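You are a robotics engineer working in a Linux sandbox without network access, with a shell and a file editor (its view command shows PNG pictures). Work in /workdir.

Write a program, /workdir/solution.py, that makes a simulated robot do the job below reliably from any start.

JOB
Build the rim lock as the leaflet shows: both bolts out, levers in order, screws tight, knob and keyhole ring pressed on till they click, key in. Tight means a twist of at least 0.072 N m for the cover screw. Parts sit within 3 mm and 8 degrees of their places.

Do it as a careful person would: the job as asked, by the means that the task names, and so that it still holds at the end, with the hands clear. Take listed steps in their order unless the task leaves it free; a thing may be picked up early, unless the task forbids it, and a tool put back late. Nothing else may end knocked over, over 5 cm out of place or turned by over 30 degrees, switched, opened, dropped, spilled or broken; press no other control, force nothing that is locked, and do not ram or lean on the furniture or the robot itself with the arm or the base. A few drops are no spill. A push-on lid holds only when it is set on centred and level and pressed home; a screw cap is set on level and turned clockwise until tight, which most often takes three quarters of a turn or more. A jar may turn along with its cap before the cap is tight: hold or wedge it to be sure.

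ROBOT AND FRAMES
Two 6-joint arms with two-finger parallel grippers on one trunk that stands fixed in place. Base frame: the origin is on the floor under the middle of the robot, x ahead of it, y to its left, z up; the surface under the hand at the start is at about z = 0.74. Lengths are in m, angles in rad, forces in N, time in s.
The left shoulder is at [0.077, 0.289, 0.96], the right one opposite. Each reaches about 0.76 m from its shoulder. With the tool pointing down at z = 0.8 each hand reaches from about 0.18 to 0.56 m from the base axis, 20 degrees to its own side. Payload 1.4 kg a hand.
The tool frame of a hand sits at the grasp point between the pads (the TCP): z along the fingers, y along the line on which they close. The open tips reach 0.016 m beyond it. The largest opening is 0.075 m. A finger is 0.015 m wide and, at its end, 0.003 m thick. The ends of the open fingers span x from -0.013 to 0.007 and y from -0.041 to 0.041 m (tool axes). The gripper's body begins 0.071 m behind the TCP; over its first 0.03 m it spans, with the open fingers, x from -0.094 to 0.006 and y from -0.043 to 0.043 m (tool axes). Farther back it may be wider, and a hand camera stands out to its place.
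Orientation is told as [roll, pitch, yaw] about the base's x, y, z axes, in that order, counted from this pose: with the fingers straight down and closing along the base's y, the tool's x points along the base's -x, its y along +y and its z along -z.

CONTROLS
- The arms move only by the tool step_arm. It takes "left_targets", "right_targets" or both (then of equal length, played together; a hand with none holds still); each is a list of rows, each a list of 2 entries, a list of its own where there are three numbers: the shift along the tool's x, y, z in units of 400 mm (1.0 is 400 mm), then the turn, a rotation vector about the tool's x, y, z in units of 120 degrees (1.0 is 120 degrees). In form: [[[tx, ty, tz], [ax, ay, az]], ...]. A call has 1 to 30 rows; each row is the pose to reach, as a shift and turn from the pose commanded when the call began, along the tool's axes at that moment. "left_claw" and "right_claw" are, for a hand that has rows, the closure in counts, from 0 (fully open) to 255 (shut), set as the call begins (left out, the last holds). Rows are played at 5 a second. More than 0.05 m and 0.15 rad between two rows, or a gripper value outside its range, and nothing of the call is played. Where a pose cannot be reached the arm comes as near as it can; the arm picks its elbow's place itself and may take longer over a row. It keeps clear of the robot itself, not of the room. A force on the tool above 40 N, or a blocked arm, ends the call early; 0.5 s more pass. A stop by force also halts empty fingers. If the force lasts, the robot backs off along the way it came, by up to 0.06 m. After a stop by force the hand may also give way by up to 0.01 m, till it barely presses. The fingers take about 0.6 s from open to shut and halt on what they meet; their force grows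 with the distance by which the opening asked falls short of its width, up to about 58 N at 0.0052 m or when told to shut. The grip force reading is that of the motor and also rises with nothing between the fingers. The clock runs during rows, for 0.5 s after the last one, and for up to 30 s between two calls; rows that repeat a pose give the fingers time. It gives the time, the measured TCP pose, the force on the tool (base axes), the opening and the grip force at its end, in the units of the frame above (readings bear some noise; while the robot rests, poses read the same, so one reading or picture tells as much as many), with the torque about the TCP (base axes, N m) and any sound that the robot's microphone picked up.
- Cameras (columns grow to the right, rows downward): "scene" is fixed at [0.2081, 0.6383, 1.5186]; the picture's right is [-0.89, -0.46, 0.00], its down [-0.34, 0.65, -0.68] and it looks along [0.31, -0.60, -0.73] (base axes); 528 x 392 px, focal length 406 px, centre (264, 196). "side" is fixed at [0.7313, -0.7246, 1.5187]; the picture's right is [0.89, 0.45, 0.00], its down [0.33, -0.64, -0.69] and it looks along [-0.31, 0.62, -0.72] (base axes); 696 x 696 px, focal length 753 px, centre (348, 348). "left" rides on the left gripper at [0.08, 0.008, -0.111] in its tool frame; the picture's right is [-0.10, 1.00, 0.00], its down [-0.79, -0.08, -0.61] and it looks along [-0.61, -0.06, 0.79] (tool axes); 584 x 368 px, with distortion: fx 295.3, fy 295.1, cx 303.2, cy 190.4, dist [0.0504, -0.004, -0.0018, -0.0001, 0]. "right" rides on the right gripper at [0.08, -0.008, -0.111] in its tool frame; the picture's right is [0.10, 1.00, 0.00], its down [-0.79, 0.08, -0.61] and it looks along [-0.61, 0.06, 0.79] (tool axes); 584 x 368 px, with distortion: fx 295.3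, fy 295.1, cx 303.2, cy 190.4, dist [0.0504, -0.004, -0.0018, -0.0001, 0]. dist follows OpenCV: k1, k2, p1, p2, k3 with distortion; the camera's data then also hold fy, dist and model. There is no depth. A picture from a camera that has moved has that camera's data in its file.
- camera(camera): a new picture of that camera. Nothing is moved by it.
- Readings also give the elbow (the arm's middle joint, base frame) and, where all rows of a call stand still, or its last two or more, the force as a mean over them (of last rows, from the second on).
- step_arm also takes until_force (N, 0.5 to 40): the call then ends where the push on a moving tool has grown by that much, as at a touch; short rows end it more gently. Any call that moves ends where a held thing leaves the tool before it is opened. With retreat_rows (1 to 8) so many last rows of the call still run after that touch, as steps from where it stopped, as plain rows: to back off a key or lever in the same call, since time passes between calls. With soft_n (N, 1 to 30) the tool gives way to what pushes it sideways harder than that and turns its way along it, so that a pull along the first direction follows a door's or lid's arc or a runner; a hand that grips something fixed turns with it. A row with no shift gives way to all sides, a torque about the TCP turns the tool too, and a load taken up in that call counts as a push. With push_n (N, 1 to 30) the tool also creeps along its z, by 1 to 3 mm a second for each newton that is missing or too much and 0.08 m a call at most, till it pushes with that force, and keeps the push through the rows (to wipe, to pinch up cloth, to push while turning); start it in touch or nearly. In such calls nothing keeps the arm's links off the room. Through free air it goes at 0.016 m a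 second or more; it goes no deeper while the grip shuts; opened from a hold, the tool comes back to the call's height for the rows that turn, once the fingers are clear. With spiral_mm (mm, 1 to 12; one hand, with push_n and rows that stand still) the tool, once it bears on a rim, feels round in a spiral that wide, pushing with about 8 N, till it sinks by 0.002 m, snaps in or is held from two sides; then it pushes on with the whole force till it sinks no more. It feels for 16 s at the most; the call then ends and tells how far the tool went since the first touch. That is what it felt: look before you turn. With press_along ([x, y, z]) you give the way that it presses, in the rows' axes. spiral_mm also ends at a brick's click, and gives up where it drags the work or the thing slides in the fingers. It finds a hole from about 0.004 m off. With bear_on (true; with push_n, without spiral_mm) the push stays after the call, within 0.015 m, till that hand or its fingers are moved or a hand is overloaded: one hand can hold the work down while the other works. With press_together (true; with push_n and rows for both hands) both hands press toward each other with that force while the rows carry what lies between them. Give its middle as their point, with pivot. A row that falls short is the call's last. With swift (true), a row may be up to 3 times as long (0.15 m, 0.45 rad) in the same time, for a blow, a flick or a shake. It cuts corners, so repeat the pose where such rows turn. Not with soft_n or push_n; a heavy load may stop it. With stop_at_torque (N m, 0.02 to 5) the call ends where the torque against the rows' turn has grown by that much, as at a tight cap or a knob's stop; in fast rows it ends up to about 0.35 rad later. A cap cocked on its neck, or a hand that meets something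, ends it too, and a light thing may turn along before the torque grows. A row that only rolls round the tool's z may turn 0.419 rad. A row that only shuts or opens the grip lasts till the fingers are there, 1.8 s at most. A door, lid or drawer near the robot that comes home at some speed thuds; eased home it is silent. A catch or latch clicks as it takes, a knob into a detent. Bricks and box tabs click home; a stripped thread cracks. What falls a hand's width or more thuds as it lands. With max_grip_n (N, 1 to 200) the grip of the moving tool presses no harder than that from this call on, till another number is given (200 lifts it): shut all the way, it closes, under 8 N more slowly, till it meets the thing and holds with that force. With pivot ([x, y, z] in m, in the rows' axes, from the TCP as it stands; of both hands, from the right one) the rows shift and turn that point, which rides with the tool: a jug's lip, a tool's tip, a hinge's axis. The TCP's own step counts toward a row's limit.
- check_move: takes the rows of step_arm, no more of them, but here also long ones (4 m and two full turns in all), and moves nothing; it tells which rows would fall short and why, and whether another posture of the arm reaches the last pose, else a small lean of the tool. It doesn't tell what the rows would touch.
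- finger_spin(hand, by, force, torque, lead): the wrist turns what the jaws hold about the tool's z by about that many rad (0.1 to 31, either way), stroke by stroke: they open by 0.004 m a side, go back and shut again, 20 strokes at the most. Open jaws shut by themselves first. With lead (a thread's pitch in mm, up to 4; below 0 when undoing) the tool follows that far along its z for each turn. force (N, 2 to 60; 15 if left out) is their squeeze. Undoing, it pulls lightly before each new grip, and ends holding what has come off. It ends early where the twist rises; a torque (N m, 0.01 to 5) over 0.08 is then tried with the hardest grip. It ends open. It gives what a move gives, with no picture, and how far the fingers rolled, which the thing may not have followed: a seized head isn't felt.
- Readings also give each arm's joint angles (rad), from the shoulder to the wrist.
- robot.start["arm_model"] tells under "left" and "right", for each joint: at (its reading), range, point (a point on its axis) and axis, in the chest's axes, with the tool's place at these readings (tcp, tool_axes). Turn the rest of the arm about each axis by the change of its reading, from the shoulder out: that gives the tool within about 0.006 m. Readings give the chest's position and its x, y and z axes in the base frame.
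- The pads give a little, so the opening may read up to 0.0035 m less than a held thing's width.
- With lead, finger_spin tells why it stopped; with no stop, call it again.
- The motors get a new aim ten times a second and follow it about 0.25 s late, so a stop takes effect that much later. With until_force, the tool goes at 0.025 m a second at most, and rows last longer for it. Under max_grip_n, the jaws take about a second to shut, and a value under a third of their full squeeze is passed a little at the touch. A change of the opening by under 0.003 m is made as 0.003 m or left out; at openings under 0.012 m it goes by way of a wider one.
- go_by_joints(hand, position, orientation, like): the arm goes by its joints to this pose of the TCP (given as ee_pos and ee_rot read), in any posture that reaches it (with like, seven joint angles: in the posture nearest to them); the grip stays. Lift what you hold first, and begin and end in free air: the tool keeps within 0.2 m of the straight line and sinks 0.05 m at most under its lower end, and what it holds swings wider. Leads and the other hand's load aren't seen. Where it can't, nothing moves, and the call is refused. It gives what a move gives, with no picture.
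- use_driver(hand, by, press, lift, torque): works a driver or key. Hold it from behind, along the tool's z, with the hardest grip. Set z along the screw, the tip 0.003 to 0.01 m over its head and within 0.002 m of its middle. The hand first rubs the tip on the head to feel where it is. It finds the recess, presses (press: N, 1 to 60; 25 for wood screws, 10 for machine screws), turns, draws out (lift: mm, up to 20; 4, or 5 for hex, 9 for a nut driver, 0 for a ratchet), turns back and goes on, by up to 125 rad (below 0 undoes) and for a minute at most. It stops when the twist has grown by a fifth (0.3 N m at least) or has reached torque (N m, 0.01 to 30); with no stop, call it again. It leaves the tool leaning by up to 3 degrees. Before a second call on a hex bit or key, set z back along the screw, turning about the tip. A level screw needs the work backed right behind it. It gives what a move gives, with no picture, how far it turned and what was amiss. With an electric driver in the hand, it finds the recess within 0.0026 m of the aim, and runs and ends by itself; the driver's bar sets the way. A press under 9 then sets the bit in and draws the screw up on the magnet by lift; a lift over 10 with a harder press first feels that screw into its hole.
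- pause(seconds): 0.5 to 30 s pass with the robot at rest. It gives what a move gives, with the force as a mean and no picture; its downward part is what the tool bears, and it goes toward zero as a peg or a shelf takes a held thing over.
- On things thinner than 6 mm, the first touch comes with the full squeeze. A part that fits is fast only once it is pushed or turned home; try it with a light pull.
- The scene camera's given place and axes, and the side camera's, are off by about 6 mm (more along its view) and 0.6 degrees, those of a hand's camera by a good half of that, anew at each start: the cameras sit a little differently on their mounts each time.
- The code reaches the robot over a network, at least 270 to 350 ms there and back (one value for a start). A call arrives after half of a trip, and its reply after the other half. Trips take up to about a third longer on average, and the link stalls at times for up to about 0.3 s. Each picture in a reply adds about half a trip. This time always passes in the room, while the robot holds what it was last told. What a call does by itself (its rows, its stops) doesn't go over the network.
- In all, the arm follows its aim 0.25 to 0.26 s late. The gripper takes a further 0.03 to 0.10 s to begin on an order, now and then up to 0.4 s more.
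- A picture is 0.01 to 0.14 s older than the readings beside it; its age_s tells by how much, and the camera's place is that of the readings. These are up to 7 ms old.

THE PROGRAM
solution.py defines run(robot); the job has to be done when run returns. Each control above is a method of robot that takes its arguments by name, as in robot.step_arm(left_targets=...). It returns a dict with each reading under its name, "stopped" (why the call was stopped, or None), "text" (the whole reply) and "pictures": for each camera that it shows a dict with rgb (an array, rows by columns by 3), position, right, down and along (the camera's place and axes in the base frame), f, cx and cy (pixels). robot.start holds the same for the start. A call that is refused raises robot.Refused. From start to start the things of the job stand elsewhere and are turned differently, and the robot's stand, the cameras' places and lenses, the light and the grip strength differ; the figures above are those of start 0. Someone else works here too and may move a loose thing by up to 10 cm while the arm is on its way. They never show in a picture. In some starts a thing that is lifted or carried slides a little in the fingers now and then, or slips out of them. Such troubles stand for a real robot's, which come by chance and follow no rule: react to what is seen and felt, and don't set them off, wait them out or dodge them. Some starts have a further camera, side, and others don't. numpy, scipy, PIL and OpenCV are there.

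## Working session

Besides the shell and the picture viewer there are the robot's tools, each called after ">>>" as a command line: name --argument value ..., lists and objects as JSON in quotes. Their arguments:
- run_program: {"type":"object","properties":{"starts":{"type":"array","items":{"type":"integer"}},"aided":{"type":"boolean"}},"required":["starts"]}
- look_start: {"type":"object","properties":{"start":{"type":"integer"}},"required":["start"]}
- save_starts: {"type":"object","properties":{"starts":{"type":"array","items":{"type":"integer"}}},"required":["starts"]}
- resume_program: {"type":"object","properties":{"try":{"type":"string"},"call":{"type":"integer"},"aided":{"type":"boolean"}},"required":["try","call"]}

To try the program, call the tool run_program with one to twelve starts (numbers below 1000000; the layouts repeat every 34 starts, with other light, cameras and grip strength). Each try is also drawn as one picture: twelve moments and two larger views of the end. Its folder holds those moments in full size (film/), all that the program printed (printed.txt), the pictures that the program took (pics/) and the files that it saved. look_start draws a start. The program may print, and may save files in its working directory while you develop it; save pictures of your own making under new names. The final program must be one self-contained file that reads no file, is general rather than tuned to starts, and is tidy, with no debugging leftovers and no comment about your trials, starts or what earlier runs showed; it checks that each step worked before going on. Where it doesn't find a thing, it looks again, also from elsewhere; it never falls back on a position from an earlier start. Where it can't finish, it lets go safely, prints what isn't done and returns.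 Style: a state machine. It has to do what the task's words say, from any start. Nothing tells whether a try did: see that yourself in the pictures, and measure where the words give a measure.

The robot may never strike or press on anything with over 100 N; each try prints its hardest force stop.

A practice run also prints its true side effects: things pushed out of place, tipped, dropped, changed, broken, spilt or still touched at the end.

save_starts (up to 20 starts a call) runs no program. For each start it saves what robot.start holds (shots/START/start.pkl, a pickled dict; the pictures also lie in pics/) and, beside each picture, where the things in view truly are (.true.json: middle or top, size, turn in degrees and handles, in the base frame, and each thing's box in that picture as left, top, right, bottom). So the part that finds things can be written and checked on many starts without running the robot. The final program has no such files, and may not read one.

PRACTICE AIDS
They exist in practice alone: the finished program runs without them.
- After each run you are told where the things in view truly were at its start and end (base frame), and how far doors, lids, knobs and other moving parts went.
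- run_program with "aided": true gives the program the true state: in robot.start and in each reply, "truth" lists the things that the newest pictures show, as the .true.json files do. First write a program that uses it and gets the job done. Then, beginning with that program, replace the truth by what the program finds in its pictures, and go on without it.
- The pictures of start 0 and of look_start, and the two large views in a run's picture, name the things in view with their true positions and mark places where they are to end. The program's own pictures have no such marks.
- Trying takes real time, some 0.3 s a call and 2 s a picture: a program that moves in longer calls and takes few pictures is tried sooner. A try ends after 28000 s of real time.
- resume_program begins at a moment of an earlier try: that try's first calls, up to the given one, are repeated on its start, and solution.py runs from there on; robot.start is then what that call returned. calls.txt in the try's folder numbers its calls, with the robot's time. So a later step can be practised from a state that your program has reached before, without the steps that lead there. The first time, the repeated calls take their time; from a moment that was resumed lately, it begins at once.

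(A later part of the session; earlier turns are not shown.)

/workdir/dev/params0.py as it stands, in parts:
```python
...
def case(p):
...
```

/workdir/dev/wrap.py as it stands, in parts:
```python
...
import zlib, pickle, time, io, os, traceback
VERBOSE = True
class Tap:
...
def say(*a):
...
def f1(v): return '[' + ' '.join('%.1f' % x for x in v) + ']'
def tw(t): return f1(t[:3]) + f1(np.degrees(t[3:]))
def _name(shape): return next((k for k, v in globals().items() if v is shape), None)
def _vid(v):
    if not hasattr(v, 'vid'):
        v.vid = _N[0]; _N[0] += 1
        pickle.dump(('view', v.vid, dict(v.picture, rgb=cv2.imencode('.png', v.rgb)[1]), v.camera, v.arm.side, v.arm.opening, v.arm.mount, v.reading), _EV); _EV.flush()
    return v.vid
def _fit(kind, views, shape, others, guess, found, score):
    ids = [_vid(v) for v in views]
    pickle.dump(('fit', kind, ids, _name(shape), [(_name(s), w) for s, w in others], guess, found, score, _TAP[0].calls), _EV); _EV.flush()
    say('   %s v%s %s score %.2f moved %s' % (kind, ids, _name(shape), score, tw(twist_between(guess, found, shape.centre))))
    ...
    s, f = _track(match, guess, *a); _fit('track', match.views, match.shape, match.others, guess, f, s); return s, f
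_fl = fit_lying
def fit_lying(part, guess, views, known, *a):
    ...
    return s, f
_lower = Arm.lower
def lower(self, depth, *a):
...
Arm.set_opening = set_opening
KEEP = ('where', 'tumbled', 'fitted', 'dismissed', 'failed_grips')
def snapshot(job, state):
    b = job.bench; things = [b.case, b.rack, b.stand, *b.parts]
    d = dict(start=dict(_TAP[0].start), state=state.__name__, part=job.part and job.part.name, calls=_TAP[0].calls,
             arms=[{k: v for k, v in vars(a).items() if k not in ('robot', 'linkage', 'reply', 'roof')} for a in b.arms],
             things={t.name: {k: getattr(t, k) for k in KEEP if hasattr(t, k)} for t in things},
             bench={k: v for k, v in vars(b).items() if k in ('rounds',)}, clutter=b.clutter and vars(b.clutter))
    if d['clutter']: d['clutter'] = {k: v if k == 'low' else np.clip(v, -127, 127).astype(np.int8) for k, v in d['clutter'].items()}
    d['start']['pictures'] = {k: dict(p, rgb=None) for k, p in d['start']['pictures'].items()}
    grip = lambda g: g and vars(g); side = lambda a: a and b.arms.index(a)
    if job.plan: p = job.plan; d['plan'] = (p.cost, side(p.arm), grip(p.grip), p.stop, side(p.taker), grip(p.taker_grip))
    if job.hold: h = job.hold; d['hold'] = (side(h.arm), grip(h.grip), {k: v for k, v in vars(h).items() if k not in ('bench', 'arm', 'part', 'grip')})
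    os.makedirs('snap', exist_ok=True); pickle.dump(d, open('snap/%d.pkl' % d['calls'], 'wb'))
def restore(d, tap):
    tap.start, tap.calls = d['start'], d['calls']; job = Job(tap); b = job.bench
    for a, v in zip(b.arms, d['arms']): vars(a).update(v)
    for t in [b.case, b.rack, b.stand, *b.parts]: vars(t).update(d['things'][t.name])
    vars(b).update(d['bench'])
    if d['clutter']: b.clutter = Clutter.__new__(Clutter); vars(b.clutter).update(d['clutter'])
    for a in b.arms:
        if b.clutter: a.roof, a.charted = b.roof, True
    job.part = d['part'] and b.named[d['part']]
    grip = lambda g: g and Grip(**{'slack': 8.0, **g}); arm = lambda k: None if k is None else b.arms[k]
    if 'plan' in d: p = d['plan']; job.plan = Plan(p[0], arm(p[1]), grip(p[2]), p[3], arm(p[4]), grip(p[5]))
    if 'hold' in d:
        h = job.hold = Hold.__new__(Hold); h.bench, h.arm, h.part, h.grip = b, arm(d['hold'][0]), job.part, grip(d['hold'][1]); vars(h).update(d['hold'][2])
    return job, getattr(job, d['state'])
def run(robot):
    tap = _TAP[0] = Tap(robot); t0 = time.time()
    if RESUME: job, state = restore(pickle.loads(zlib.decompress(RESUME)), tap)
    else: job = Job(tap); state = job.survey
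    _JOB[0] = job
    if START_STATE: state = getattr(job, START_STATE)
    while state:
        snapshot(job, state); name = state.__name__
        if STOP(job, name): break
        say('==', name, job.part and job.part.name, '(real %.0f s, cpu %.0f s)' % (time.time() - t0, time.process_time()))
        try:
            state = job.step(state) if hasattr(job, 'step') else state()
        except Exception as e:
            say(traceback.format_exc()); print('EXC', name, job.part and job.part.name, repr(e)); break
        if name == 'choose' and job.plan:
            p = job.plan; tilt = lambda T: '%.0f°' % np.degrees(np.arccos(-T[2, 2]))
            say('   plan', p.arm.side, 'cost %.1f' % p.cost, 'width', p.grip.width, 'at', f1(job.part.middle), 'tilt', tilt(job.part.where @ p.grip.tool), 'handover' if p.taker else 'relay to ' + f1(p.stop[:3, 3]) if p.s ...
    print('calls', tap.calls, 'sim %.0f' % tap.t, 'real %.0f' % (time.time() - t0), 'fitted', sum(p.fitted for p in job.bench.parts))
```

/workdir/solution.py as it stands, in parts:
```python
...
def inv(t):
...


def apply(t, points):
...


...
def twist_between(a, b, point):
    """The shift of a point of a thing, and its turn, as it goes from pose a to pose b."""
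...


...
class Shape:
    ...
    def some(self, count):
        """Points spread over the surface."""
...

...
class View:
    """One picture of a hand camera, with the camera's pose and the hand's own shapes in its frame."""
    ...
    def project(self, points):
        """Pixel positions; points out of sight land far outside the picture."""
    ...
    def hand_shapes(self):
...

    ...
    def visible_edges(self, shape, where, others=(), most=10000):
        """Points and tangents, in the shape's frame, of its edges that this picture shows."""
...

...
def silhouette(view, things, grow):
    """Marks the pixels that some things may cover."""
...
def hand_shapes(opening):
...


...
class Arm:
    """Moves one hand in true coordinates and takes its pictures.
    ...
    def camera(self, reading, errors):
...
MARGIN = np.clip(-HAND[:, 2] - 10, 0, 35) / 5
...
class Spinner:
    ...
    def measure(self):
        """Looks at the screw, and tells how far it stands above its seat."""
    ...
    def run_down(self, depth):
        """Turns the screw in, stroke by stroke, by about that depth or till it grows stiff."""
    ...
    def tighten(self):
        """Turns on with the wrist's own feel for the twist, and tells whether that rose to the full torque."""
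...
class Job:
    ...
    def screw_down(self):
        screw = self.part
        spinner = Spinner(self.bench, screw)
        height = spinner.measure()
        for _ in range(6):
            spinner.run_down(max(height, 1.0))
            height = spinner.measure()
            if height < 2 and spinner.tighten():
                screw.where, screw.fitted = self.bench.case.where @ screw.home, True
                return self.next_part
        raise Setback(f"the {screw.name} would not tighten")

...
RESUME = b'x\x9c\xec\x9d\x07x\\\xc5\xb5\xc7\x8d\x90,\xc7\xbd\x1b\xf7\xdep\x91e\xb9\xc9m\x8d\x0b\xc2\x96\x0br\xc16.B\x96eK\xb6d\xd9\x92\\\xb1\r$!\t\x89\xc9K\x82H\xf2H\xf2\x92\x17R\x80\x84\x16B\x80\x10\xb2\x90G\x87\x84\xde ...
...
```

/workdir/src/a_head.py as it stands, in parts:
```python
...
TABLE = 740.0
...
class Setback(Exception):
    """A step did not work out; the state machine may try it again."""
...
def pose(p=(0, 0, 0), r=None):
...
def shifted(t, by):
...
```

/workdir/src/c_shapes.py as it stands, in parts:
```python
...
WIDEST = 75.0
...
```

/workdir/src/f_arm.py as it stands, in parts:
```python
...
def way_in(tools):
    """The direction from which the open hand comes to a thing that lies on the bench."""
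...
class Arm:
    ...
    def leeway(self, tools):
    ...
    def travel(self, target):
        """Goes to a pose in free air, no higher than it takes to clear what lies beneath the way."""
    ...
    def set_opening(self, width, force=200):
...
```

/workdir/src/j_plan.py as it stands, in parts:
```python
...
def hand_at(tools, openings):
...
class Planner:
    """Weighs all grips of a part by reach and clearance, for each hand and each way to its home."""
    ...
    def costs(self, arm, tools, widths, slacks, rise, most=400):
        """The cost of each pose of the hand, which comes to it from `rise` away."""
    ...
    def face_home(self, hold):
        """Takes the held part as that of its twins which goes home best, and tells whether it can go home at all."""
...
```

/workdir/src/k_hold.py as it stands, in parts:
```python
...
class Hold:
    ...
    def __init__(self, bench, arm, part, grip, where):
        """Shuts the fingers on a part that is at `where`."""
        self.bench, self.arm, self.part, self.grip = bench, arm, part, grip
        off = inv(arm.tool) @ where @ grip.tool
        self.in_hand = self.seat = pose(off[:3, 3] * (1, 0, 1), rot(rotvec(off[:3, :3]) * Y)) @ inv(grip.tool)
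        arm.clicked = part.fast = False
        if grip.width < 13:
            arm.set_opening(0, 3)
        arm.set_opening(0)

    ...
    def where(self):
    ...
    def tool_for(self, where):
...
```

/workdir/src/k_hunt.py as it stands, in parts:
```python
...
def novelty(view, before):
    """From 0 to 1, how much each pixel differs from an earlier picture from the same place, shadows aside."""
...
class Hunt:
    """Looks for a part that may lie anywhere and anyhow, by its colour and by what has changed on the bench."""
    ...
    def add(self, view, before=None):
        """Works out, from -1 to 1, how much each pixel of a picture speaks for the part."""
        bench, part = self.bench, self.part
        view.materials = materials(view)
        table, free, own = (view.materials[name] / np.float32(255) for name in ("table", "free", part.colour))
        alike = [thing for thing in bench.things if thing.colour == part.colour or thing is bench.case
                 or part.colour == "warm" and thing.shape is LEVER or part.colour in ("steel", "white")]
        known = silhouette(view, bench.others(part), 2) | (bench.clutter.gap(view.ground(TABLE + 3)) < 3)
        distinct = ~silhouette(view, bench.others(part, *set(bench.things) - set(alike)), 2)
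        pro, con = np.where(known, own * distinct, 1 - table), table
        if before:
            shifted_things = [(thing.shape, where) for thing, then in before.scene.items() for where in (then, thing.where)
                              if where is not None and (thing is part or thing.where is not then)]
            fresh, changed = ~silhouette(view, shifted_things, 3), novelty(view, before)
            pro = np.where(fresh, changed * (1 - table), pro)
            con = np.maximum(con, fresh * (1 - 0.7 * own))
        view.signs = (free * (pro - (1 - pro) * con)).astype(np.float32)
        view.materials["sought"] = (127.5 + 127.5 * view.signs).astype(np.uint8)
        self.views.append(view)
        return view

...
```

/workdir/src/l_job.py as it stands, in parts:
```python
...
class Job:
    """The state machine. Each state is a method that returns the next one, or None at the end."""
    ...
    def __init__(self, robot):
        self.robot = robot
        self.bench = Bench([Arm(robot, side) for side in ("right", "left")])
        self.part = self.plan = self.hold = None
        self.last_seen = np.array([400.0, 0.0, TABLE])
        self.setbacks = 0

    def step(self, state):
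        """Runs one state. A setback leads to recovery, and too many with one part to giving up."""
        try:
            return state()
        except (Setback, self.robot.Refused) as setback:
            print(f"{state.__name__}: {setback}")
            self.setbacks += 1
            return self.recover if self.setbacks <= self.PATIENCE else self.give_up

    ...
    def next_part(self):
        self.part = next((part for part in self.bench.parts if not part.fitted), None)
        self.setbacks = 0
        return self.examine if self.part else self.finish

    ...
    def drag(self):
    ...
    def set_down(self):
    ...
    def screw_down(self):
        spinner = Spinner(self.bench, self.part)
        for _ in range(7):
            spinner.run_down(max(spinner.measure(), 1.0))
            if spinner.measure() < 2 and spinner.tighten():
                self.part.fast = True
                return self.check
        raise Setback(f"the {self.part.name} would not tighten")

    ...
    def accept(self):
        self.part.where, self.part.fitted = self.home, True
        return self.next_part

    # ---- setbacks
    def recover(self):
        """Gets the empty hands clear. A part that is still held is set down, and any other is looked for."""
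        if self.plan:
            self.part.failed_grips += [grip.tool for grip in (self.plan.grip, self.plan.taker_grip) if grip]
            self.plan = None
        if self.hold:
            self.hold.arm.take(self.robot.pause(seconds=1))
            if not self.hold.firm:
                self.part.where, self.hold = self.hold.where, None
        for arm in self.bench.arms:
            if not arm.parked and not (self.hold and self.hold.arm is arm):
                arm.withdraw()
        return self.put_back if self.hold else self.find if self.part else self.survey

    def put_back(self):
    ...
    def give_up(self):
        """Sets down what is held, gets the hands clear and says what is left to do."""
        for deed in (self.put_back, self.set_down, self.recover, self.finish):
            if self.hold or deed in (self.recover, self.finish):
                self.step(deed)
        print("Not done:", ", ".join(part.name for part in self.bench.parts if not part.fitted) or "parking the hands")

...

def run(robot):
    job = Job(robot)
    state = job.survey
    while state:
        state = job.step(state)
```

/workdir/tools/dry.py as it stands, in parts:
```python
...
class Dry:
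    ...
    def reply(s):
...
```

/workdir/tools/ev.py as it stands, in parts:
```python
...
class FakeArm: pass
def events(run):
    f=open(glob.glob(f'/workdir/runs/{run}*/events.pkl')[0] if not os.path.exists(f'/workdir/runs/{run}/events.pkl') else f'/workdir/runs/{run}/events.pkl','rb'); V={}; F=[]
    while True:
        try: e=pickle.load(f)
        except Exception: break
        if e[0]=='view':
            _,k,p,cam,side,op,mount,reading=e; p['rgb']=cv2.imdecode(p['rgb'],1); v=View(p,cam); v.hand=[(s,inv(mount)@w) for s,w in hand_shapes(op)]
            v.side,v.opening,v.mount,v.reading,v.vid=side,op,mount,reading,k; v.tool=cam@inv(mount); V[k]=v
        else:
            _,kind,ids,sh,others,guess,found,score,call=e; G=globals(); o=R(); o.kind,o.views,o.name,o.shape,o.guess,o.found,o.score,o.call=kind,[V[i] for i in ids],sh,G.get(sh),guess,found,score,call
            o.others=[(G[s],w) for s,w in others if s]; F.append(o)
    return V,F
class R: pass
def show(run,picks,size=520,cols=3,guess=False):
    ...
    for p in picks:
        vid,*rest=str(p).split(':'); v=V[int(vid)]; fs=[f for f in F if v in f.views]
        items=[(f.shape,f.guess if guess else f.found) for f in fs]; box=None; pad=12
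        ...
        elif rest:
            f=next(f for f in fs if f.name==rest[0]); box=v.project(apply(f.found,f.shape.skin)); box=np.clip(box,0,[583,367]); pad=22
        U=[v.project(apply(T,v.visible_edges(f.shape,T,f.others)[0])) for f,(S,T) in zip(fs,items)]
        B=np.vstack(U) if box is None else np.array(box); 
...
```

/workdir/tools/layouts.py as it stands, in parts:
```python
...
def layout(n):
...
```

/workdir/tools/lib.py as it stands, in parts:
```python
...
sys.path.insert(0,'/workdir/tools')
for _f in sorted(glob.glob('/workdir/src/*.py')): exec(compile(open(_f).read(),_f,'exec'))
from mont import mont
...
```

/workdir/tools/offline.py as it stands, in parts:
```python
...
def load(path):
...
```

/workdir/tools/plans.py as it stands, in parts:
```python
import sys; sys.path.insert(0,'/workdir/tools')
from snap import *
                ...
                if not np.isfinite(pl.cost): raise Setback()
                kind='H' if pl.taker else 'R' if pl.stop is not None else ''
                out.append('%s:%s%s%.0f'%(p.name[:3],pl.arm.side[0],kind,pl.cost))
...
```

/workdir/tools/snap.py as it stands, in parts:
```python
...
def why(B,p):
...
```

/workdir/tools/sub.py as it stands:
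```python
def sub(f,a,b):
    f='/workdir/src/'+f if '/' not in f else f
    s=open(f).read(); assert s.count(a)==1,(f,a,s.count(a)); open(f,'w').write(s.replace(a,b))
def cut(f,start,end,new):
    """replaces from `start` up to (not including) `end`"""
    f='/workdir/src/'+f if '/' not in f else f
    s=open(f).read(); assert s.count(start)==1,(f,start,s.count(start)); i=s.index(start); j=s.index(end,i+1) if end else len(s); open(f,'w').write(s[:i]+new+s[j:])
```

```bash
cd /workdir && ls runs/032_start19/pics | grep -E "^(892|896|903)_" ; cat > /tmp/e3.py <<'EOF'
import sys; sys.path.insert(0,'/workdir/tools')
from sub import *
sub('k_hold.py','''        arm.clicked = part.fast = False
''','''        arm.clicked = part.fast = False
        arm.load = apply(self.in_hand, part.shape.some(200))
''')
sub('k_hunt.py','''            shifted_things = [(thing.shape, where) for thing, then in before.scene.items() for where in (then, thing.where)
                              if where is not None and (thing is part or thing.where is not then)]
            fresh, changed = ~silhouette(view, shifted_things, 3), novelty(view, before)
''','''            stale = [(thing.shape, then) for thing, then in before.scene.items()
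                     if then is not None and (thing is part or not np.array_equal(then, thing.where))]
            stale += [(thing.shape, thing.where) for thing, then in before.scene.items()
                      if thing.where is not None and thing is not part and not np.array_equal(then, thing.where)]
            fresh, changed = ~silhouette(view, stale, 3), novelty(view, before)
''')
sub('l_job.py','except (Setback, self.robot.Refused) as setback:','except (Setback, ValueError, self.robot.Refused) as setback:')
sub('l_job.py','''        self.setbacks = 0
        return self.examine''','''        return self.examine''')
sub('l_job.py','''        self.part.where, self.part.fitted = self.home, True
''','''        self.part.where, self.part.fitted = self.home, True
        self.plan, self.setbacks = None, 0
''')
sub('l_job.py','''        return self.put_back if self.hold else self.find if self.part else self.survey
''','''        if self.part:
            return self.put_back if self.hold else self.find
        return self.next_part if self.bench.lock_views else self.survey
''')
sub('l_job.py','''        for deed in (self.put_back, self.set_down, self.recover, self.finish):
            if self.hold or deed in (self.recover, self.finish):
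                self.step(deed)
''','''        if self.hold and self.step(self.put_back) == self.set_down:
            self.step(self.set_down)
        self.hold = None
        self.step(self.recover)
        self.step(self.finish)
''')
sub('l_job.py','''        for _ in range(7):
            spinner.run_down(max(spinner.measure(), 1.0))
            if spinner.measure() < 2 and spinner.tighten():
''','''        height = spinner.measure()
        for _ in range(7):
            spinner.run_down(max(height, 1.0))
            height = spinner.measure()
            if height < 2 and spinner.tighten():
''')
W='/workdir/dev/wrap.py'
cut(W,'def _vid(v):','def _fit(','''def _rec(v): return dict(vid=v.vid, origin=getattr(v, 'origin', None), picture=dict(v.picture, rgb=None), camera=v.camera, side=v.arm.side, opening=v.opening, mount=v.arm.mount, reading=v.reading)
def _vid(v):
    pickle.dump(('view', _rec(v)), _EV); return v.vid
_look = Arm.look
def look(self):
    v = _look(self); v.vid, v.opening = _TAP[0].calls, self.opening; return v
Arm.look = look
_scene = lambda d: {t.name: w for t, w in d.items()}
_add, _examine, _convincing, _suspects = Hunt.add, Hunt.examine, Hunt.convincing, Hunt.suspects
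def add(self, view, before=None):
    pickle.dump(('add', self.part.name, _vid(view), before and _vid(before), before and _scene(before.scene), {t.name: t.where for t in self.bench.things}, _TAP[0].calls), _EV); _EV.flush()
    return _add(self, view, before)
def examine(self, spot):
    say('   EXAMINE', f1(spot)); self.fits = []; r = _examine(self, spot)
    pickle.dump(('examine', self.part.name, [v.vid for v in self.views], spot, self.part.where, self.fits, _TAP[0].calls), _EV); _EV.flush()
    say('   fits', ' '.join('%.2f' % s for s, _ in self.fits), 'views', [v.vid for v in self.views], '->', r, r and (f1(self.part.middle), 'tumbled' * self.part.tumbled, 'up', np.round(self.part.where[2, :3], 2))); return r
_hfit = Hunt.fit
def hfit(self, views, guess):
    r = _hfit(self, views, guess); self.fits.append(r); return r
def convincing(self, score, agreement):
    say('   CONVINCING', self.part.name, 'score %.2f agreement %.2f' % (score, agreement)); return _convincing(self, score, agreement)
def suspects(self, last):
    r = _suspects(self, last); say('   suspects', *[f1(s[:2]) for s in r[:6]], 'last', f1(last)); return r
Hunt.add, Hunt.examine, Hunt.convincing, Hunt.suspects, Hunt.fit = add, examine, convincing, suspects, hfit
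_step = Job.step
def step(self, state):
    def traced():
        try: return state()
        except Exception as e:
            say('SETBACK', state.__name__, self.part and self.part.name, repr(e) if isinstance(e, Setback) else traceback.format_exc()); raise
    traced.__name__ = state.__name__
    return _step(self, traced)
Job.step = step
_press = Arm.press
def press(self):
    t = self.tool; _press(self); say('    pressed', self.clicked, tw(twist_between(t, self.tool, 10 * Z)))
Arm.press = press
_tp = Arm.try_play
def try_play(self, aims, **k):
    r = _tp(self, aims, **k); F = np.array(self.reply[self.side + '_wrist_force'])
    if np.linalg.norm(F) > 12: say('      force', f1(F))
    return r
Arm.try_play = try_play
''')
cut(W,'_fl = fit_lying','_lower = Arm.lower','')
sub(W,"KEEP = ('where', 'tumbled', 'fitted', 'dismissed', 'failed_grips')","KEEP = ('where', 'tumbled', 'fitted', 'dismissed', 'failed_grips', 'fast')")
cut(W,"    if d['clutter']: d['clutter'] = {k: v if","    d['start']['pictures']",'''    if d['clutter'] and not os.path.exists('clutter.pkl'): pickle.dump({k: v if k == 'low' else np.clip(v, -127, 127).astype(np.int8) for k, v in d['clutter'].items()}, open('clutter.pkl', 'wb'))
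    d['clutter'] = bool(d['clutter']); d['job'] = dict(last_seen=job.last_seen, setbacks=job.setbacks)
    d['refs'] = {k: [dict(_rec(v), scene=_scene(v.scene)) for v in getattr(b, k)] for k in ('bench_views', 'lock_views')}
''')
sub(W,"side(p.taker), grip(p.taker_grip))","side(p.taker), grip(p.taker_grip), p.drag)")
sub(W,"arm(p[4]), grip(p[5]))","arm(p[4]), grip(p[5]), *p[6:])")
sub(W,"    job.part = d['part'] and","""    vars(job).update(d.get('job', {}))
    for k, recs in d.get('refs', {}).items():
        for r in recs:
            v = View(dict(r['picture'], rgb=cv2.imdecode(r['jpg'], 1)), r['camera']); v.arm = next(a for a in b.arms if a.side == r['side'])
            v.vid, v.origin, v.opening, v.reading, v.shapes = r['vid'], r['origin'], r['opening'], r['reading'], hand_shapes(r['opening'])
            v.hand = [(s, inv(v.arm.mount) @ w) for s, w in v.shapes]; v.scene = {t: r['scene'][t.name] for t in b.things}; getattr(b, k).append(v)
    b.views = list(b.bench_views)
    job.part = d['part'] and""")
sub(W,"pickle.loads(zlib.decompress(RESUME))","pickle.loads(zlib.decompress(__import__('base64').b85decode(RESUME)))")
sub(W,"'handover' if p.taker else","'drag ' + f1(p.drag) if p.drag is not None else 'handover' if p.taker else")
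sub(W,"if name == 'choose' and job.plan:","if name == 'choose' and job.plan and job.plan.arm:")
sub(W,"VERBOSE = True","VERBOSE = False")
sub(W,"""    tap = _TAP[0] = Tap(robot);""","""    tap = _TAP[0] = Tap(robot); Tap.Refused = robot.Refused;""")
EOF
python3 /tmp/e3.py && cat > tools/mk.py <<'EOF'
#!/usr/bin/env python3
"""mk.py [--resume RUN CALL] [--stop EXPR] [--state NAME] [--extra FILE] [--final]: builds solution.py"""
import argparse,glob,pickle,zlib,base64,cv2,os
p=argparse.ArgumentParser(); p.add_argument('--resume',nargs=2); p.add_argument('--stop',default='False'); p.add_argument('--state'); p.add_argument('--extra'); p.add_argument('--final',action='store_true'); a=p.parse_args()
s=''.join(open(f).read() for f in sorted(glob.glob('/workdir/src/*.py')))
if not a.final:
    s=s.replace('\ndef run(robot):','\ndef final_run(robot):')+open('/workdir/dev/wrap.py').read(); blob=None
    if a.resume:
        run=a.resume[0]; d=pickle.load(open('/workdir/runs/%s/snap/%s.pkl'%tuple(a.resume),'rb'))
        if d['clutter'] is True: d['clutter']=pickle.load(open(f'/workdir/runs/{run}/clutter.pkl','rb'))
        for recs in d.get('refs',{}).values():
            for r in recs:
                r['origin']=r['origin'] or run
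                r['jpg']=cv2.imencode('.jpg',cv2.imread('/workdir/runs/%s/pics/%03d_%s.png'%(r['origin'],r['vid'],r['side']))[:,:,::-1].copy(),[cv2.IMWRITE_JPEG_QUALITY,95,cv2.IMWRITE_JPEG_SAMPLING_FACTOR,cv2.IMWRITE_JPEG_SAMPLING_FACTOR_444])[1]
        blob=base64.b85encode(zlib.compress(pickle.dumps(d)))
    s+='RESUME = %r\nSTART_STATE = %r\nSTOP = lambda job, state: %s\n'%(blob,a.state,a.stop)
    if a.extra: s+=open(a.extra).read()
compile(s,'solution.py','exec'); open('/workdir/solution.py','w').write(s); print(len(s))
EOF
python3 - <<'EOF'
import sys; sys.path.insert(0,'/workdir/tools')
from sub import *
cut('/workdir/tools/ev.py','def events(run):','class R: pass','''def folder(run): return f'/workdir/runs/{run}' if os.path.exists(f'/workdir/runs/{run}') else glob.glob(f'/workdir/runs/{run}*')[0]
class Lazy(View):
    def __init__(s,r,run):
        s.file='%s/pics/%03d_%s.png'%(folder(r['origin'] or run),r['vid'],r['side']); s._rgb=None; View.__init__(s,r['picture'],r['camera'])
        s.side,s.opening,s.mount,s.reading,s.vid=r['side'],r['opening'],r['mount'],r['reading'],r['vid']; s.shapes=hand_shapes(s.opening); s.hand=[(a,inv(s.mount)@w) for a,w in s.shapes]; s.tool=s.camera@inv(s.mount)
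    @property
    def rgb(s):
        if s._rgb is None: s._rgb=cv2.imread(s.file)[:,:,::-1].copy()
        return s._rgb
    @rgb.setter
    def rgb(s,v): pass
def events(run,more=None):
    f=open(folder(run)+'/events.pkl','rb'); V={}; F=[]
    while True:
        try: e=pickle.load(f)
        except Exception: break
        if e[0]=='view': V[e[1]['vid']]=Lazy(e[1],run)
        elif e[0]=='fit':
            _,kind,ids,sh,others,guess,found,score,call=e; G=globals(); o=R(); o.kind,o.views,o.name,o.shape,o.guess,o.found,o.score,o.call=kind,[V[i] for i in ids],sh,G.get(sh),guess,found,score,call
            o.others=[(G[s],w) for s,w in others if s]; F.append(o)
        elif more is not None: more.append((e,dict(V)))
    return V,F
''')
sub('/workdir/tools/ev.py',"fs=[f for f in F if v in f.views]","fs=[f for f in F if v.vid in [u.vid for u in f.views]]")
sub('/workdir/tools/ev.py',"U=[v.project(apply(T,v.visible_edges(f.shape,T,f.others)[0])) for f,(S,T) in zip(fs,items)]","U=[(w:=next(u for u in f.views if u.vid==v.vid)).project(apply(T,w.visible_edges(f.shape,T,f.others)[0])) for f,(S,T) in zip(fs,items)]")
sub('/workdir/tools/snap.py',"    if d['clutter']: b.clutter","    if d['clutter'] is True: d['clutter']=pickle.load(open(f'/workdir/runs/{run}/clutter.pkl','rb'))\n    if d['clutter']: b.clutter")
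sub('/workdir/tools/plans.py',"kind='H' if","kind='D%s'%pl.drag[:2].round() if pl.drag is not None else 'H' if")
EOF
ls runs/016_start19/pics | head -5; export OMP_NUM_THREADS=1; timeout 500 python3 tools/plans.py 18 21 23 28 30 | cut -c1-250
```

```text
000_left.json
000_left.png
000_right.json
000_right.png
000_scene.json
18 dea:r1 red:r2 yel:r1 gre:rR9 blu:r2 whi:r1 lat:r3 fol:r1 spr:rD[25.  0.]2 cov:r1 fir:r2 sec:lR11 spi:r4 ros:r5 kno:lR4 key:lH8 8s
21 dea:r1 red:r1 yel:r1 gre:r2 blu:r1 whi:r1 lat:r3 fol:r0 spr:r1 cov:r2 fir:l5 spi:r2 ros:r4 key:r0 kno:lD[-48.  27.]5 key:lH8 7s
23 dea:r2 red:l4 yel:r2 gre:l4 blu:r3 whi:r2 lat:r4 fol:r1 spr:r2 cov:r1 fir:lR7 sec:lR7 spi:l3 ros:lD[-48.  27.]5 kno:l3 key:lH7 7s
28 dea:l2 red:lR9 yel:r2 gre:lR10 blu:l3 whi:r3 lat:r3 fol:r1 spr:r4 cov:r2 fir:rD[-22. -13.]3 sec:l5 spi:l3 ros:lD[-90.   0.]6 kno:l3 key:lH7 9s
30 dea:r1 red:l4 yel:r2 gre:lR9 blu:l3 whi:r2 lat:r5 fol:r1 spr:r2 cov:r1 fir:lR6 sec:l3 spi:l3 ros:lD[-55.   0.]4 kno:l3 key:lH7 6s
```

```bash
cd /workdir && cat > /tmp/k.py <<'EOF'
import sys; sys.path.insert(0,'/workdir/tools')
from snap import *
B=layout(21)
for p in B.parts:
    if p.name=='knob': break
    if p.where is not None: p.where=B.case.where@p.home
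why(B,p); arm=B.arms[1]; P=Planner(B,p); print(len(p.grips),len(P.grips)//24)
Rs=Rotation.random(60000,random_state=1).as_matrix(); c=apply(p.where,(0,0,32.3))
for beyond in (8,5,3):
  for xo in (0,-3):
    T=np.array([pose(c-r@np.array([xo,0,16-beyond]),r) for r in Rs]); sl=np.degrees(np.arcsin(np.abs(Rs[:,2,1]))); W=2*np.hypot(24.4*np.cos(np.radians(sl)),16*np.sin(np.radians(sl)))
    lw=arm.leeway(T); ok=lw>2; H=hand_at(T[ok],W[ok])[...,2]-TABLE; low=(H-MARGIN).min(1); k=np.flatnonzero(ok)[low>-.6]
    print(beyond,xo,ok.sum(),len(k),'best low',low.max(initial=-99), 'slopes',np.sort(sl[k]).round()[:10],'tilts',np.degrees(np.arccos(-Rs[k,2,2])).round()[:10], 'leeway',lw[k].max(initial=0))
    if len(k): print('   costs',np.sort(P.costs(arm,T[k],W[k],8,30*way_in(T[k])))[:5])
EOF
export OMP_NUM_THREADS=1; timeout 300 python3 /tmp/k.py
```

```text
  knob [749.  62. 764.] right own 9024 reach 0 0 table 0 leaflet 0 free 0 home 816 best leeway -57.3
  knob [749.  62. 764.] left own 9024 reach 114 114 table 12 leaflet 0 free 0 home 144 best leeway 14.8
496 376
8 0 2063 237 best low 10.16457501223124 slopes [31. 34. 34. 35. 35. 41. 42. 42. 42. 42.] tilts [64. 67. 60. 68. 54. 59. 58. 54. 71. 54.] leeway 15.004856313659761
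   costs [inf inf inf inf inf]
8 -3 2043 232 best low 10.166969009739319 slopes [34. 35. 35. 40. 42. 42. 42. 42. 44. 44.] tilts [64. 67. 60. 68. 54. 59. 58. 54. 71. 54.] leeway 14.773478769668982
   costs [inf inf inf inf inf]
5 0 2223 293 best low 11.641168745044297 slopes [28. 29. 31. 31. 31. 34. 34. 34. 35. 35.] tilts [64. 58. 67. 72. 60. 68. 54. 59. 58. 54.] leeway 16.320219974838402
   costs [inf inf inf inf inf]
5 -3 2202 285 best low 11.905700781031783 slopes [31. 31. 34. 34. 34. 35. 35. 35. 37. 40.] tilts [64. 58. 67. 60. 68. 54. 59. 58. 58. 54.] leeway 16.13606522110223
   costs [inf inf inf inf inf]
3 0 2304 325 best low 12.908911149866299 slopes [26. 28. 28. 29. 31. 31. 31. 33. 34. 34.] tilts [61. 64. 58. 67. 72. 60. 68. 54. 59. 58.] leeway 17.124036721835235
   costs [inf inf inf inf inf]
3 -3 2287 307 best low 13.223617039296755 slopes [28. 31. 31. 34. 34. 34. 35. 35. 35. 36.] tilts [61. 64. 58. 67. 72. 60. 68. 54. 59. 58.] leeway 16.927265604222313
   costs [inf inf inf inf inf]
```

>>> look_start --start 21

```text
time: 0.0
left_ee_pos: [0.2662, 0.0642, 0.9646]
left_ee_rot: [0.003, -0.002, 0.0]
left_wrist_force: [-0.7, -0.3, -0.2]
left_ft_torque: [-0.03, 0.02, -0.01]
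left_opening: 0.075
left_finger_force: 0.0
left_joint angles: [0.757, 0.276, 0.0, 1.571, 1.297, 1.574, 0.757]
left_elbow: [0.127, 0.237, 1.2139]
right_ee_pos: [0.2904, -0.2667, 0.9643]
right_ee_rot: [0.004, 0.002, 0.0]
right_wrist_force: [0.3, -0.4, 0.1]
right_ft_torque: [-0.01, -0.02, 0.0]
right_opening: 0.075
right_finger_force: 0.0
right_joint angles: [0.119, 0.019, 0.0, 1.868, 1.255, 1.567, 0.119]
right_elbow: [0.085, -0.297, 1.2239]
chest position: [0.0001, 0.0, 0.9601]
chest axes: [[1.0, 0.0, 0.0], [0.0, 1.0, 0.0], [0.0, 0.0, 1.0]]
pictures: runs/034_start21/pics/000_scene.png, runs/034_start21/pics/000_right.png, runs/034_start21/pics/000_left.png, runs/034_start21/pics/000_side.png
```

View /workdir/runs/034_start21/pics/000_side.png

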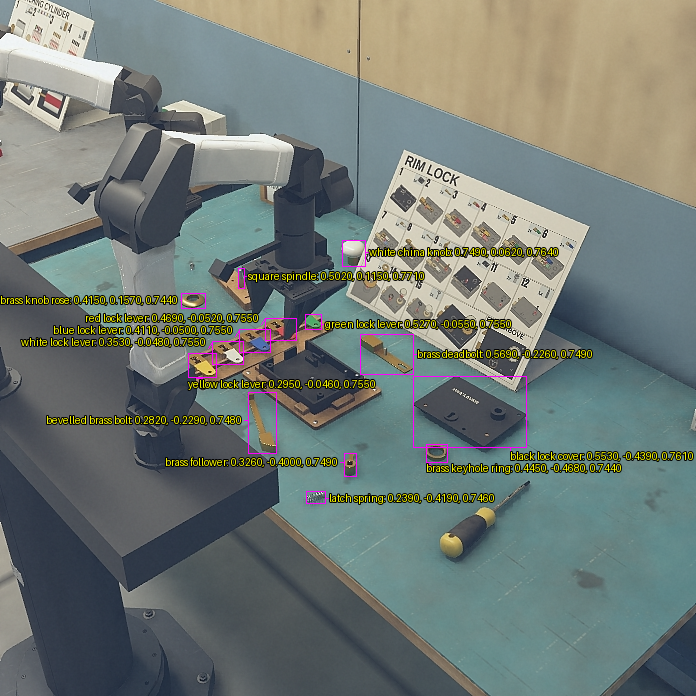

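```bash
cd /workdir && cat > dev/x7.py <<'EOF'
# far parts first (picked and set down), then each part is dropped once on the way
_rng = np.random.default_rng(int(time.time() * 1000) % 100000); _dropped = set(); _far = []
_next, _jfit, _accept = Job.next_part, Job.fit, Job.accept
def next_part(self):
    b = self.bench
    if FAR and not _far:
        far = lambda p: min(np.linalg.norm((p.middle - a.linkage.base)[:2]) for a in b.arms) if p.where is not None else 0
        p = max(b.parts, key=far); _far.append(p); say('FAR', p.name, far(p))
        if far(p) > 690: self.part = p; return self.examine
        _far.append(None)
    return _next(self)
def fit(self):
    part, hold = self.part, self.hold
    if len(_far) == 1:
        _far.append(None); self.put_back(); self.set_down(); self.plan, self.setbacks = None, 0; return self.next_part
    if part.name not in _dropped and DROP(part):
        _dropped.add(part.name); arm = hold.arm
        if Planner(self.bench, part).face_home(hold):
            off = np.r_[_rng.normal(size=2) * _rng.choice([15, 50, 90]), 0]
            for k in (1, .5, 0):
                tool = hold.tool_for(shifted(self.home, off * k + Z * (part.entry + _rng.uniform(30, 60))))
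                if arm.leeway(tool) > 3 and tool[0, 3] > 270: break
            arm.travel(tool); say('FORCED DROP', part.name, f1(apply(hold.where, part.shape.centre))); arm.set_opening(min(arm.opening + 20, WIDEST)); raise Setback('forced drop')
    return _jfit(self)
Job.next_part, Job.fit = next_part, fit
FAR = True; DROP = lambda part: True
EOF
python3 tools/mk.py --extra dev/x7.py --stop "_TAP[0].t > 900 or job.setbacks > 4"
```

```text
140964
```

>>> run_program --starts '[21,23,28,30,18]'

```text
start 21: the program ran to its end; ended at 440 s after 152 calls; force stops 0; side effects: none; picture: runs/035_start21/film.png
truly, at the start (base frame, m): brass deadbolt middle [0.569, -0.226, 0.749], turned -91.0 degrees; red lock lever middle [0.469, -0.052, 0.755], turned -92.0 degrees; yellow lock lever middle [0.295, -0.046, 0.755], turned -92.0 degrees; green lock lever middle [0.527, -0.055, 0.755], turned -92.0 degrees; blue lock lever middle [0.411, -0.05, 0.755], turned -92.0 degrees; white lock lever middle [0.353, -0.048, 0.755], turned -92.0 degrees; bevelled brass bolt middle [0.282, -0.229, 0.748], turned 65.0 degrees; latch spring middle [0.239, -0.419, 0.746], turned -17.0 degrees; brass follower middle [0.326, -0.4, 0.749], turned -48.0 degrees; black lock cover middle [0.553, -0.439, 0.761], turned -87.0 degrees; square spindle middle [0.502, 0.115, 0.771], turned -100.0 degrees; brass knob rose middle [0.415, 0.157, 0.744], turned 60.0 degrees; long bit key middle [0.611, 0.161, 0.743], turned 33.0 degrees; cover screw middle [0.323, 0.051, 0.744], turned 133.0 degrees; white china knob middle [0.749, 0.062, 0.764], turned 71.0 degrees; brass keyhole ring middle [0.445, -0.468, 0.744], turned -139.0 degrees
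truly, at the end (base frame, m): brass deadbolt middle [0.569, -0.226, 0.749], turned -91.0 degrees; red lock lever middle [0.469, -0.052, 0.755], turned -92.0 degrees; yellow lock lever middle [0.295, -0.046, 0.755], turned -92.0 degrees; green lock lever middle [0.527, -0.055, 0.755], turned -92.0 degrees; blue lock lever middle [0.411, -0.05, 0.755], turned -92.0 degrees; white lock lever middle [0.353, -0.048, 0.755], turned -92.0 degrees; bevelled brass bolt middle [0.282, -0.229, 0.748], turned 65.0 degrees; latch spring middle [0.239, -0.419, 0.746], turned -17.0 degrees; brass follower middle [0.326, -0.4, 0.749], turned -48.0 degrees; black lock cover middle [0.553, -0.439, 0.761], turned -87.0 degrees; square spindle middle [0.502, 0.115, 0.771], turned -100.0 degrees; brass knob rose middle [0.415, 0.157, 0.744], turned 60.0 degrees; long bit key middle [0.611, 0.161, 0.743], turned 33.0 degrees; white china knob middle [0.76, 0.058, 0.764], turned 66.0 degrees; brass keyhole ring middle [0.445, -0.468, 0.744], turned -139.0 degrees; leaflet middle [0.749, -0.236, 0.873], turned -89.0 degrees
pick: the fingers missed the knob
find: no camera can be brought to a place
find: no camera can be brought to a place
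find: no camera can be brought to a place
find: no camera can be brought to a place
calls 152 sim 439 real 653 fitted 0

start 23: the program ran to its end; ended at 325 s after 112 calls; force stops 0; side effects: none; picture: runs/035_start23/film.png
truly, at the start (base frame, m): brass deadbolt middle [0.342, 0.028, 0.749], turned -5.0 degrees; red lock lever middle [0.529, 0.118, 0.755], turned -87.0 degrees; yellow lock lever middle [0.355, 0.11, 0.755], turned -87.0 degrees; green lock lever middle [0.587, 0.121, 0.755], turned -87.0 degrees; blue lock lever middle [0.471, 0.116, 0.755], turned -87.0 degrees; white lock lever middle [0.413, 0.113, 0.755], turned -87.0 degrees; bevelled brass bolt middle [0.372, -0.326, 0.748], turned -135.0 degrees; latch spring middle [0.43, -0.22, 0.746], turned 70.0 degrees; brass follower middle [0.41, -0.17, 0.749], turned 108.0 degrees; black lock cover middle [0.572, -0.219, 0.759], turned 173.0 degrees; square spindle middle [0.579, 0.248, 0.771], turned -79.0 degrees; brass knob rose middle [0.77, 0.309, 0.744], turned 28.0 degrees; long bit key middle [0.415, -0.039, 0.747], turned 73.0 degrees; cover screw middle [0.561, 0.43, 0.744], turned -122.0 degrees; cover screw middle [0.661, 0.403, 0.744], turned -108.0 degrees; white china knob middle [0.479, 0.288, 0.764], turned 67.0 degrees
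truly, at the end (base frame, m): brass deadbolt middle [0.342, 0.028, 0.749], turned -5.0 degrees; red lock lever middle [0.529, 0.118, 0.755], turned -87.0 degrees; yellow lock lever middle [0.355, 0.11, 0.755], turned -87.0 degrees; green lock lever middle [0.587, 0.121, 0.755], turned -87.0 degrees; blue lock lever middle [0.471, 0.116, 0.755], turned -87.0 degrees; white lock lever middle [0.413, 0.113, 0.755], turned -87.0 degrees; bevelled brass bolt middle [0.372, -0.326, 0.748], turned -135.0 degrees; latch spring middle [0.43, -0.22, 0.746], turned 70.0 degrees; brass follower middle [0.41, -0.17, 0.749], turned 108.0 degrees; black lock cover middle [0.572, -0.219, 0.759], turned 173.0 degrees; square spindle middle [0.579, 0.248, 0.771], turned -79.0 degrees; brass knob rose middle [0.723, 0.33, 0.744], turned 29.0 degrees; long bit key middle [0.415, -0.039, 0.747], turned 73.0 degrees; cover screw middle [0.561, 0.43, 0.744], turned -122.0 degrees; cover screw middle [0.661, 0.403, 0.744], turned -108.0 degrees; white china knob middle [0.479, 0.288, 0.764], turned 67.0 degrees
EXC find rose TypeError("can't multiply sequence by non-int of type 'numpy.bool'")
calls 112 sim 324 real 542 fitted 0

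start 28: the program ran to its end; ended at 369 s after 135 calls; force stops 0; side effects: none; picture: runs/035_start28/film.png
truly, at the start (base frame, m): brass deadbolt middle [0.35, 0.202, 0.749], turned -83.0 degrees; red lock lever middle [0.603, 0.09, 0.755], turned -90.0 degrees; yellow lock lever middle [0.429, 0.09, 0.755], turned -90.0 degrees; green lock lever middle [0.661, 0.09, 0.755], turned -90.0 degrees; blue lock lever middle [0.545, 0.09, 0.755], turned -90.0 degrees; white lock lever middle [0.487, 0.09, 0.755], turned -90.0 degrees; bevelled brass bolt middle [0.445, -0.233, 0.748], turned 3.0 degrees; latch spring middle [0.521, -0.428, 0.746], turned 18.0 degrees; brass follower middle [0.418, -0.319, 0.749], turned 123.0 degrees; black lock cover middle [0.626, -0.314, 0.761], turned -161.0 degrees; square spindle middle [0.548, 0.215, 0.771], turned -88.0 degrees; brass knob rose middle [0.786, 0.159, 0.744], turned -14.0 degrees; long bit key middle [0.445, 0.171, 0.743], turned -91.0 degrees; cover screw middle [0.644, -0.032, 0.744], turned 97.0 degrees; cover screw middle [0.486, 0.343, 0.744], turned 111.0 degrees; white china knob middle [0.439, 0.265, 0.764], turned 141.0 degrees
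truly, at the end (base frame, m): brass deadbolt middle [0.478, -0.025, 0.78], turned -88.0 degrees; red lock lever middle [0.603, 0.09, 0.755], turned -90.0 degrees; yellow lock lever middle [0.429, 0.09, 0.755], turned -90.0 degrees; green lock lever middle [0.661, 0.09, 0.755], turned -90.0 degrees; blue lock lever middle [0.545, 0.09, 0.755], turned -90.0 degrees; white lock lever middle [0.487, 0.09, 0.755], turned -90.0 degrees; bevelled brass bolt middle [0.445, -0.233, 0.748], turned 3.0 degrees; latch spring middle [0.521, -0.428, 0.746], turned 18.0 degrees; brass follower middle [0.418, -0.319, 0.749], turned 123.0 degrees; black lock cover middle [0.626, -0.314, 0.761], turned -161.0 degrees; square spindle middle [0.548, 0.215, 0.771], turned -88.0 degrees; brass knob rose middle [0.786, 0.159, 0.744], turned -14.0 degrees; long bit key middle [0.445, 0.171, 0.743], turned -91.0 degrees; cover screw middle [0.644, -0.032, 0.744], turned 97.0 degrees; cover screw middle [0.486, 0.343, 0.744], turned 111.0 degrees; white china knob middle [0.439, 0.265, 0.764], turned 141.0 degrees
fit: forced drop
EXC find deadbolt TypeError("can't multiply sequence by non-int of type 'numpy.bool'")
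calls 135 sim 368 real 585 fitted 0

start 30: the program ran to its end; ended at 308 s after 111 calls; force stops 0; side effects: none; picture: runs/035_start30/film.png
truly, at the start (base frame, m): brass deadbolt middle [0.365, -0.076, 0.749], turned 40.0 degrees; red lock lever middle [0.567, 0.067, 0.755], turned -94.0 degrees; yellow lock lever middle [0.394, 0.079, 0.755], turned -94.0 degrees; green lock lever middle [0.625, 0.063, 0.755], turned -94.0 degrees; blue lock lever middle [0.51, 0.071, 0.755], turned -94.0 degrees; white lock lever middle [0.452, 0.075, 0.755], turned -94.0 degrees; bevelled brass bolt middle [0.514, -0.222, 0.748], turned 176.0 degrees; latch spring middle [0.621, -0.175, 0.746], turned -87.0 degrees; brass follower middle [0.371, -0.283, 0.749], turned -128.0 degrees; black lock cover middle [0.568, -0.344, 0.761], turned -91.0 degrees; square spindle middle [0.617, 0.223, 0.771], turned -94.0 degrees; brass knob rose middle [0.757, 0.223, 0.744], turned 103.0 degrees; long bit key middle [0.456, 0.297, 0.743], turned -82.0 degrees; cover screw middle [0.541, 0.261, 0.744], turned 74.0 degrees; cover screw middle [0.491, 0.345, 0.744], turned 148.0 degrees; white china knob middle [0.63, 0.381, 0.764], turned 113.0 degrees
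truly, at the end (base frame, m): brass deadbolt middle [0.356, -0.139, 0.749], turned 50.0 degrees; red lock lever middle [0.567, 0.067, 0.755], turned -94.0 degrees; yellow lock lever middle [0.394, 0.079, 0.755], turned -94.0 degrees; green lock lever middle [0.625, 0.063, 0.755], turned -94.0 degrees; blue lock lever middle [0.51, 0.071, 0.755], turned -94.0 degrees; white lock lever middle [0.452, 0.075, 0.755], turned -94.0 degrees; bevelled brass bolt middle [0.514, -0.222, 0.748], turned 176.0 degrees; latch spring middle [0.621, -0.175, 0.746], turned -87.0 degrees; brass follower middle [0.371, -0.283, 0.749], turned -128.0 degrees; black lock cover middle [0.568, -0.344, 0.761], turned -91.0 degrees; square spindle middle [0.617, 0.223, 0.771], turned -94.0 degrees; brass knob rose middle [0.757, 0.223, 0.744], turned 103.0 degrees; long bit key middle [0.456, 0.297, 0.743], turned -82.0 degrees; cover screw middle [0.541, 0.261, 0.744], turned 74.0 degrees; cover screw middle [0.491, 0.345, 0.744], turned 148.0 degrees; white china knob middle [0.63, 0.381, 0.764], turned 113.0 degrees
pick: the deadbolt is not where it was
EXC find deadbolt TypeError("can't multiply sequence by non-int of type 'numpy.bool'")
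calls 111 sim 307 real 505 fitted 0

start 18: the program ran to its end; ended at 445 s after 176 calls; force stops 0; side effects: none; picture: runs/035_start18/film.png
truly, at the start (base frame, m): brass deadbolt middle [0.361, -0.162, 0.749], turned -147.0 degrees; red lock lever middle [0.535, -0.012, 0.755], turned -94.0 degrees; yellow lock lever middle [0.361, 0.0, 0.755], turned -94.0 degrees; green lock lever middle [0.593, -0.017, 0.755], turned -94.0 degrees; blue lock lever middle [0.477, -0.008, 0.755], turned -94.0 degrees; white lock lever middle [0.419, -0.004, 0.755], turned -94.0 degrees; bevelled brass bolt middle [0.349, -0.305, 0.748], turned 70.0 degrees; latch spring middle [0.609, -0.161, 0.746], turned -52.0 degrees; brass follower middle [0.339, -0.423, 0.749], turned 126.0 degrees; black lock cover middle [0.542, -0.403, 0.761], turned -83.0 degrees; square spindle middle [0.61, 0.125, 0.771], turned -90.0 degrees; brass knob rose middle [0.52, 0.173, 0.744], turned 180.0 degrees; long bit key middle [0.69, 0.109, 0.743], turned -33.0 degrees; cover screw middle [0.428, 0.083, 0.744], turned -178.0 degrees; cover screw middle [0.478, -0.095, 0.747], turned 35.0 degrees; white china knob middle [0.567, 0.34, 0.764], turned -110.0 degrees
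truly, at the end (base frame, m): brass deadbolt middle [0.503, -0.17, 0.761], turned -90.0 degrees; red lock lever middle [0.535, -0.012, 0.755], turned -94.0 degrees; yellow lock lever middle [0.361, 0.0, 0.755], turned -94.0 degrees; green lock lever middle [0.593, -0.017, 0.755], turned -94.0 degrees; blue lock lever middle [0.477, -0.008, 0.755], turned -94.0 degrees; white lock lever middle [0.419, -0.004, 0.755], turned -94.0 degrees; bevelled brass bolt middle [0.349, -0.305, 0.748], turned 70.0 degrees; latch spring middle [0.609, -0.161, 0.746], turned -52.0 degrees; brass follower middle [0.339, -0.423, 0.749], turned 126.0 degrees; black lock cover middle [0.542, -0.403, 0.761], turned -83.0 degrees; square spindle middle [0.61, 0.125, 0.771], turned -90.0 degrees; brass knob rose middle [0.52, 0.173, 0.744], turned 180.0 degrees; long bit key middle [0.69, 0.109, 0.743], turned -33.0 degrees; cover screw middle [0.478, -0.095, 0.747], turned 35.0 degrees; white china knob middle [0.567, 0.34, 0.764], turned -110.0 degrees; brass keyhole ring middle [0.401, -0.423, 0.744], turned 37.0 degrees
survey: the lock case was not found
fit: forced drop
EXC find deadbolt TypeError("can't multiply sequence by non-int of type 'numpy.bool'")
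calls 176 sim 444 real 667 fitted 0
```

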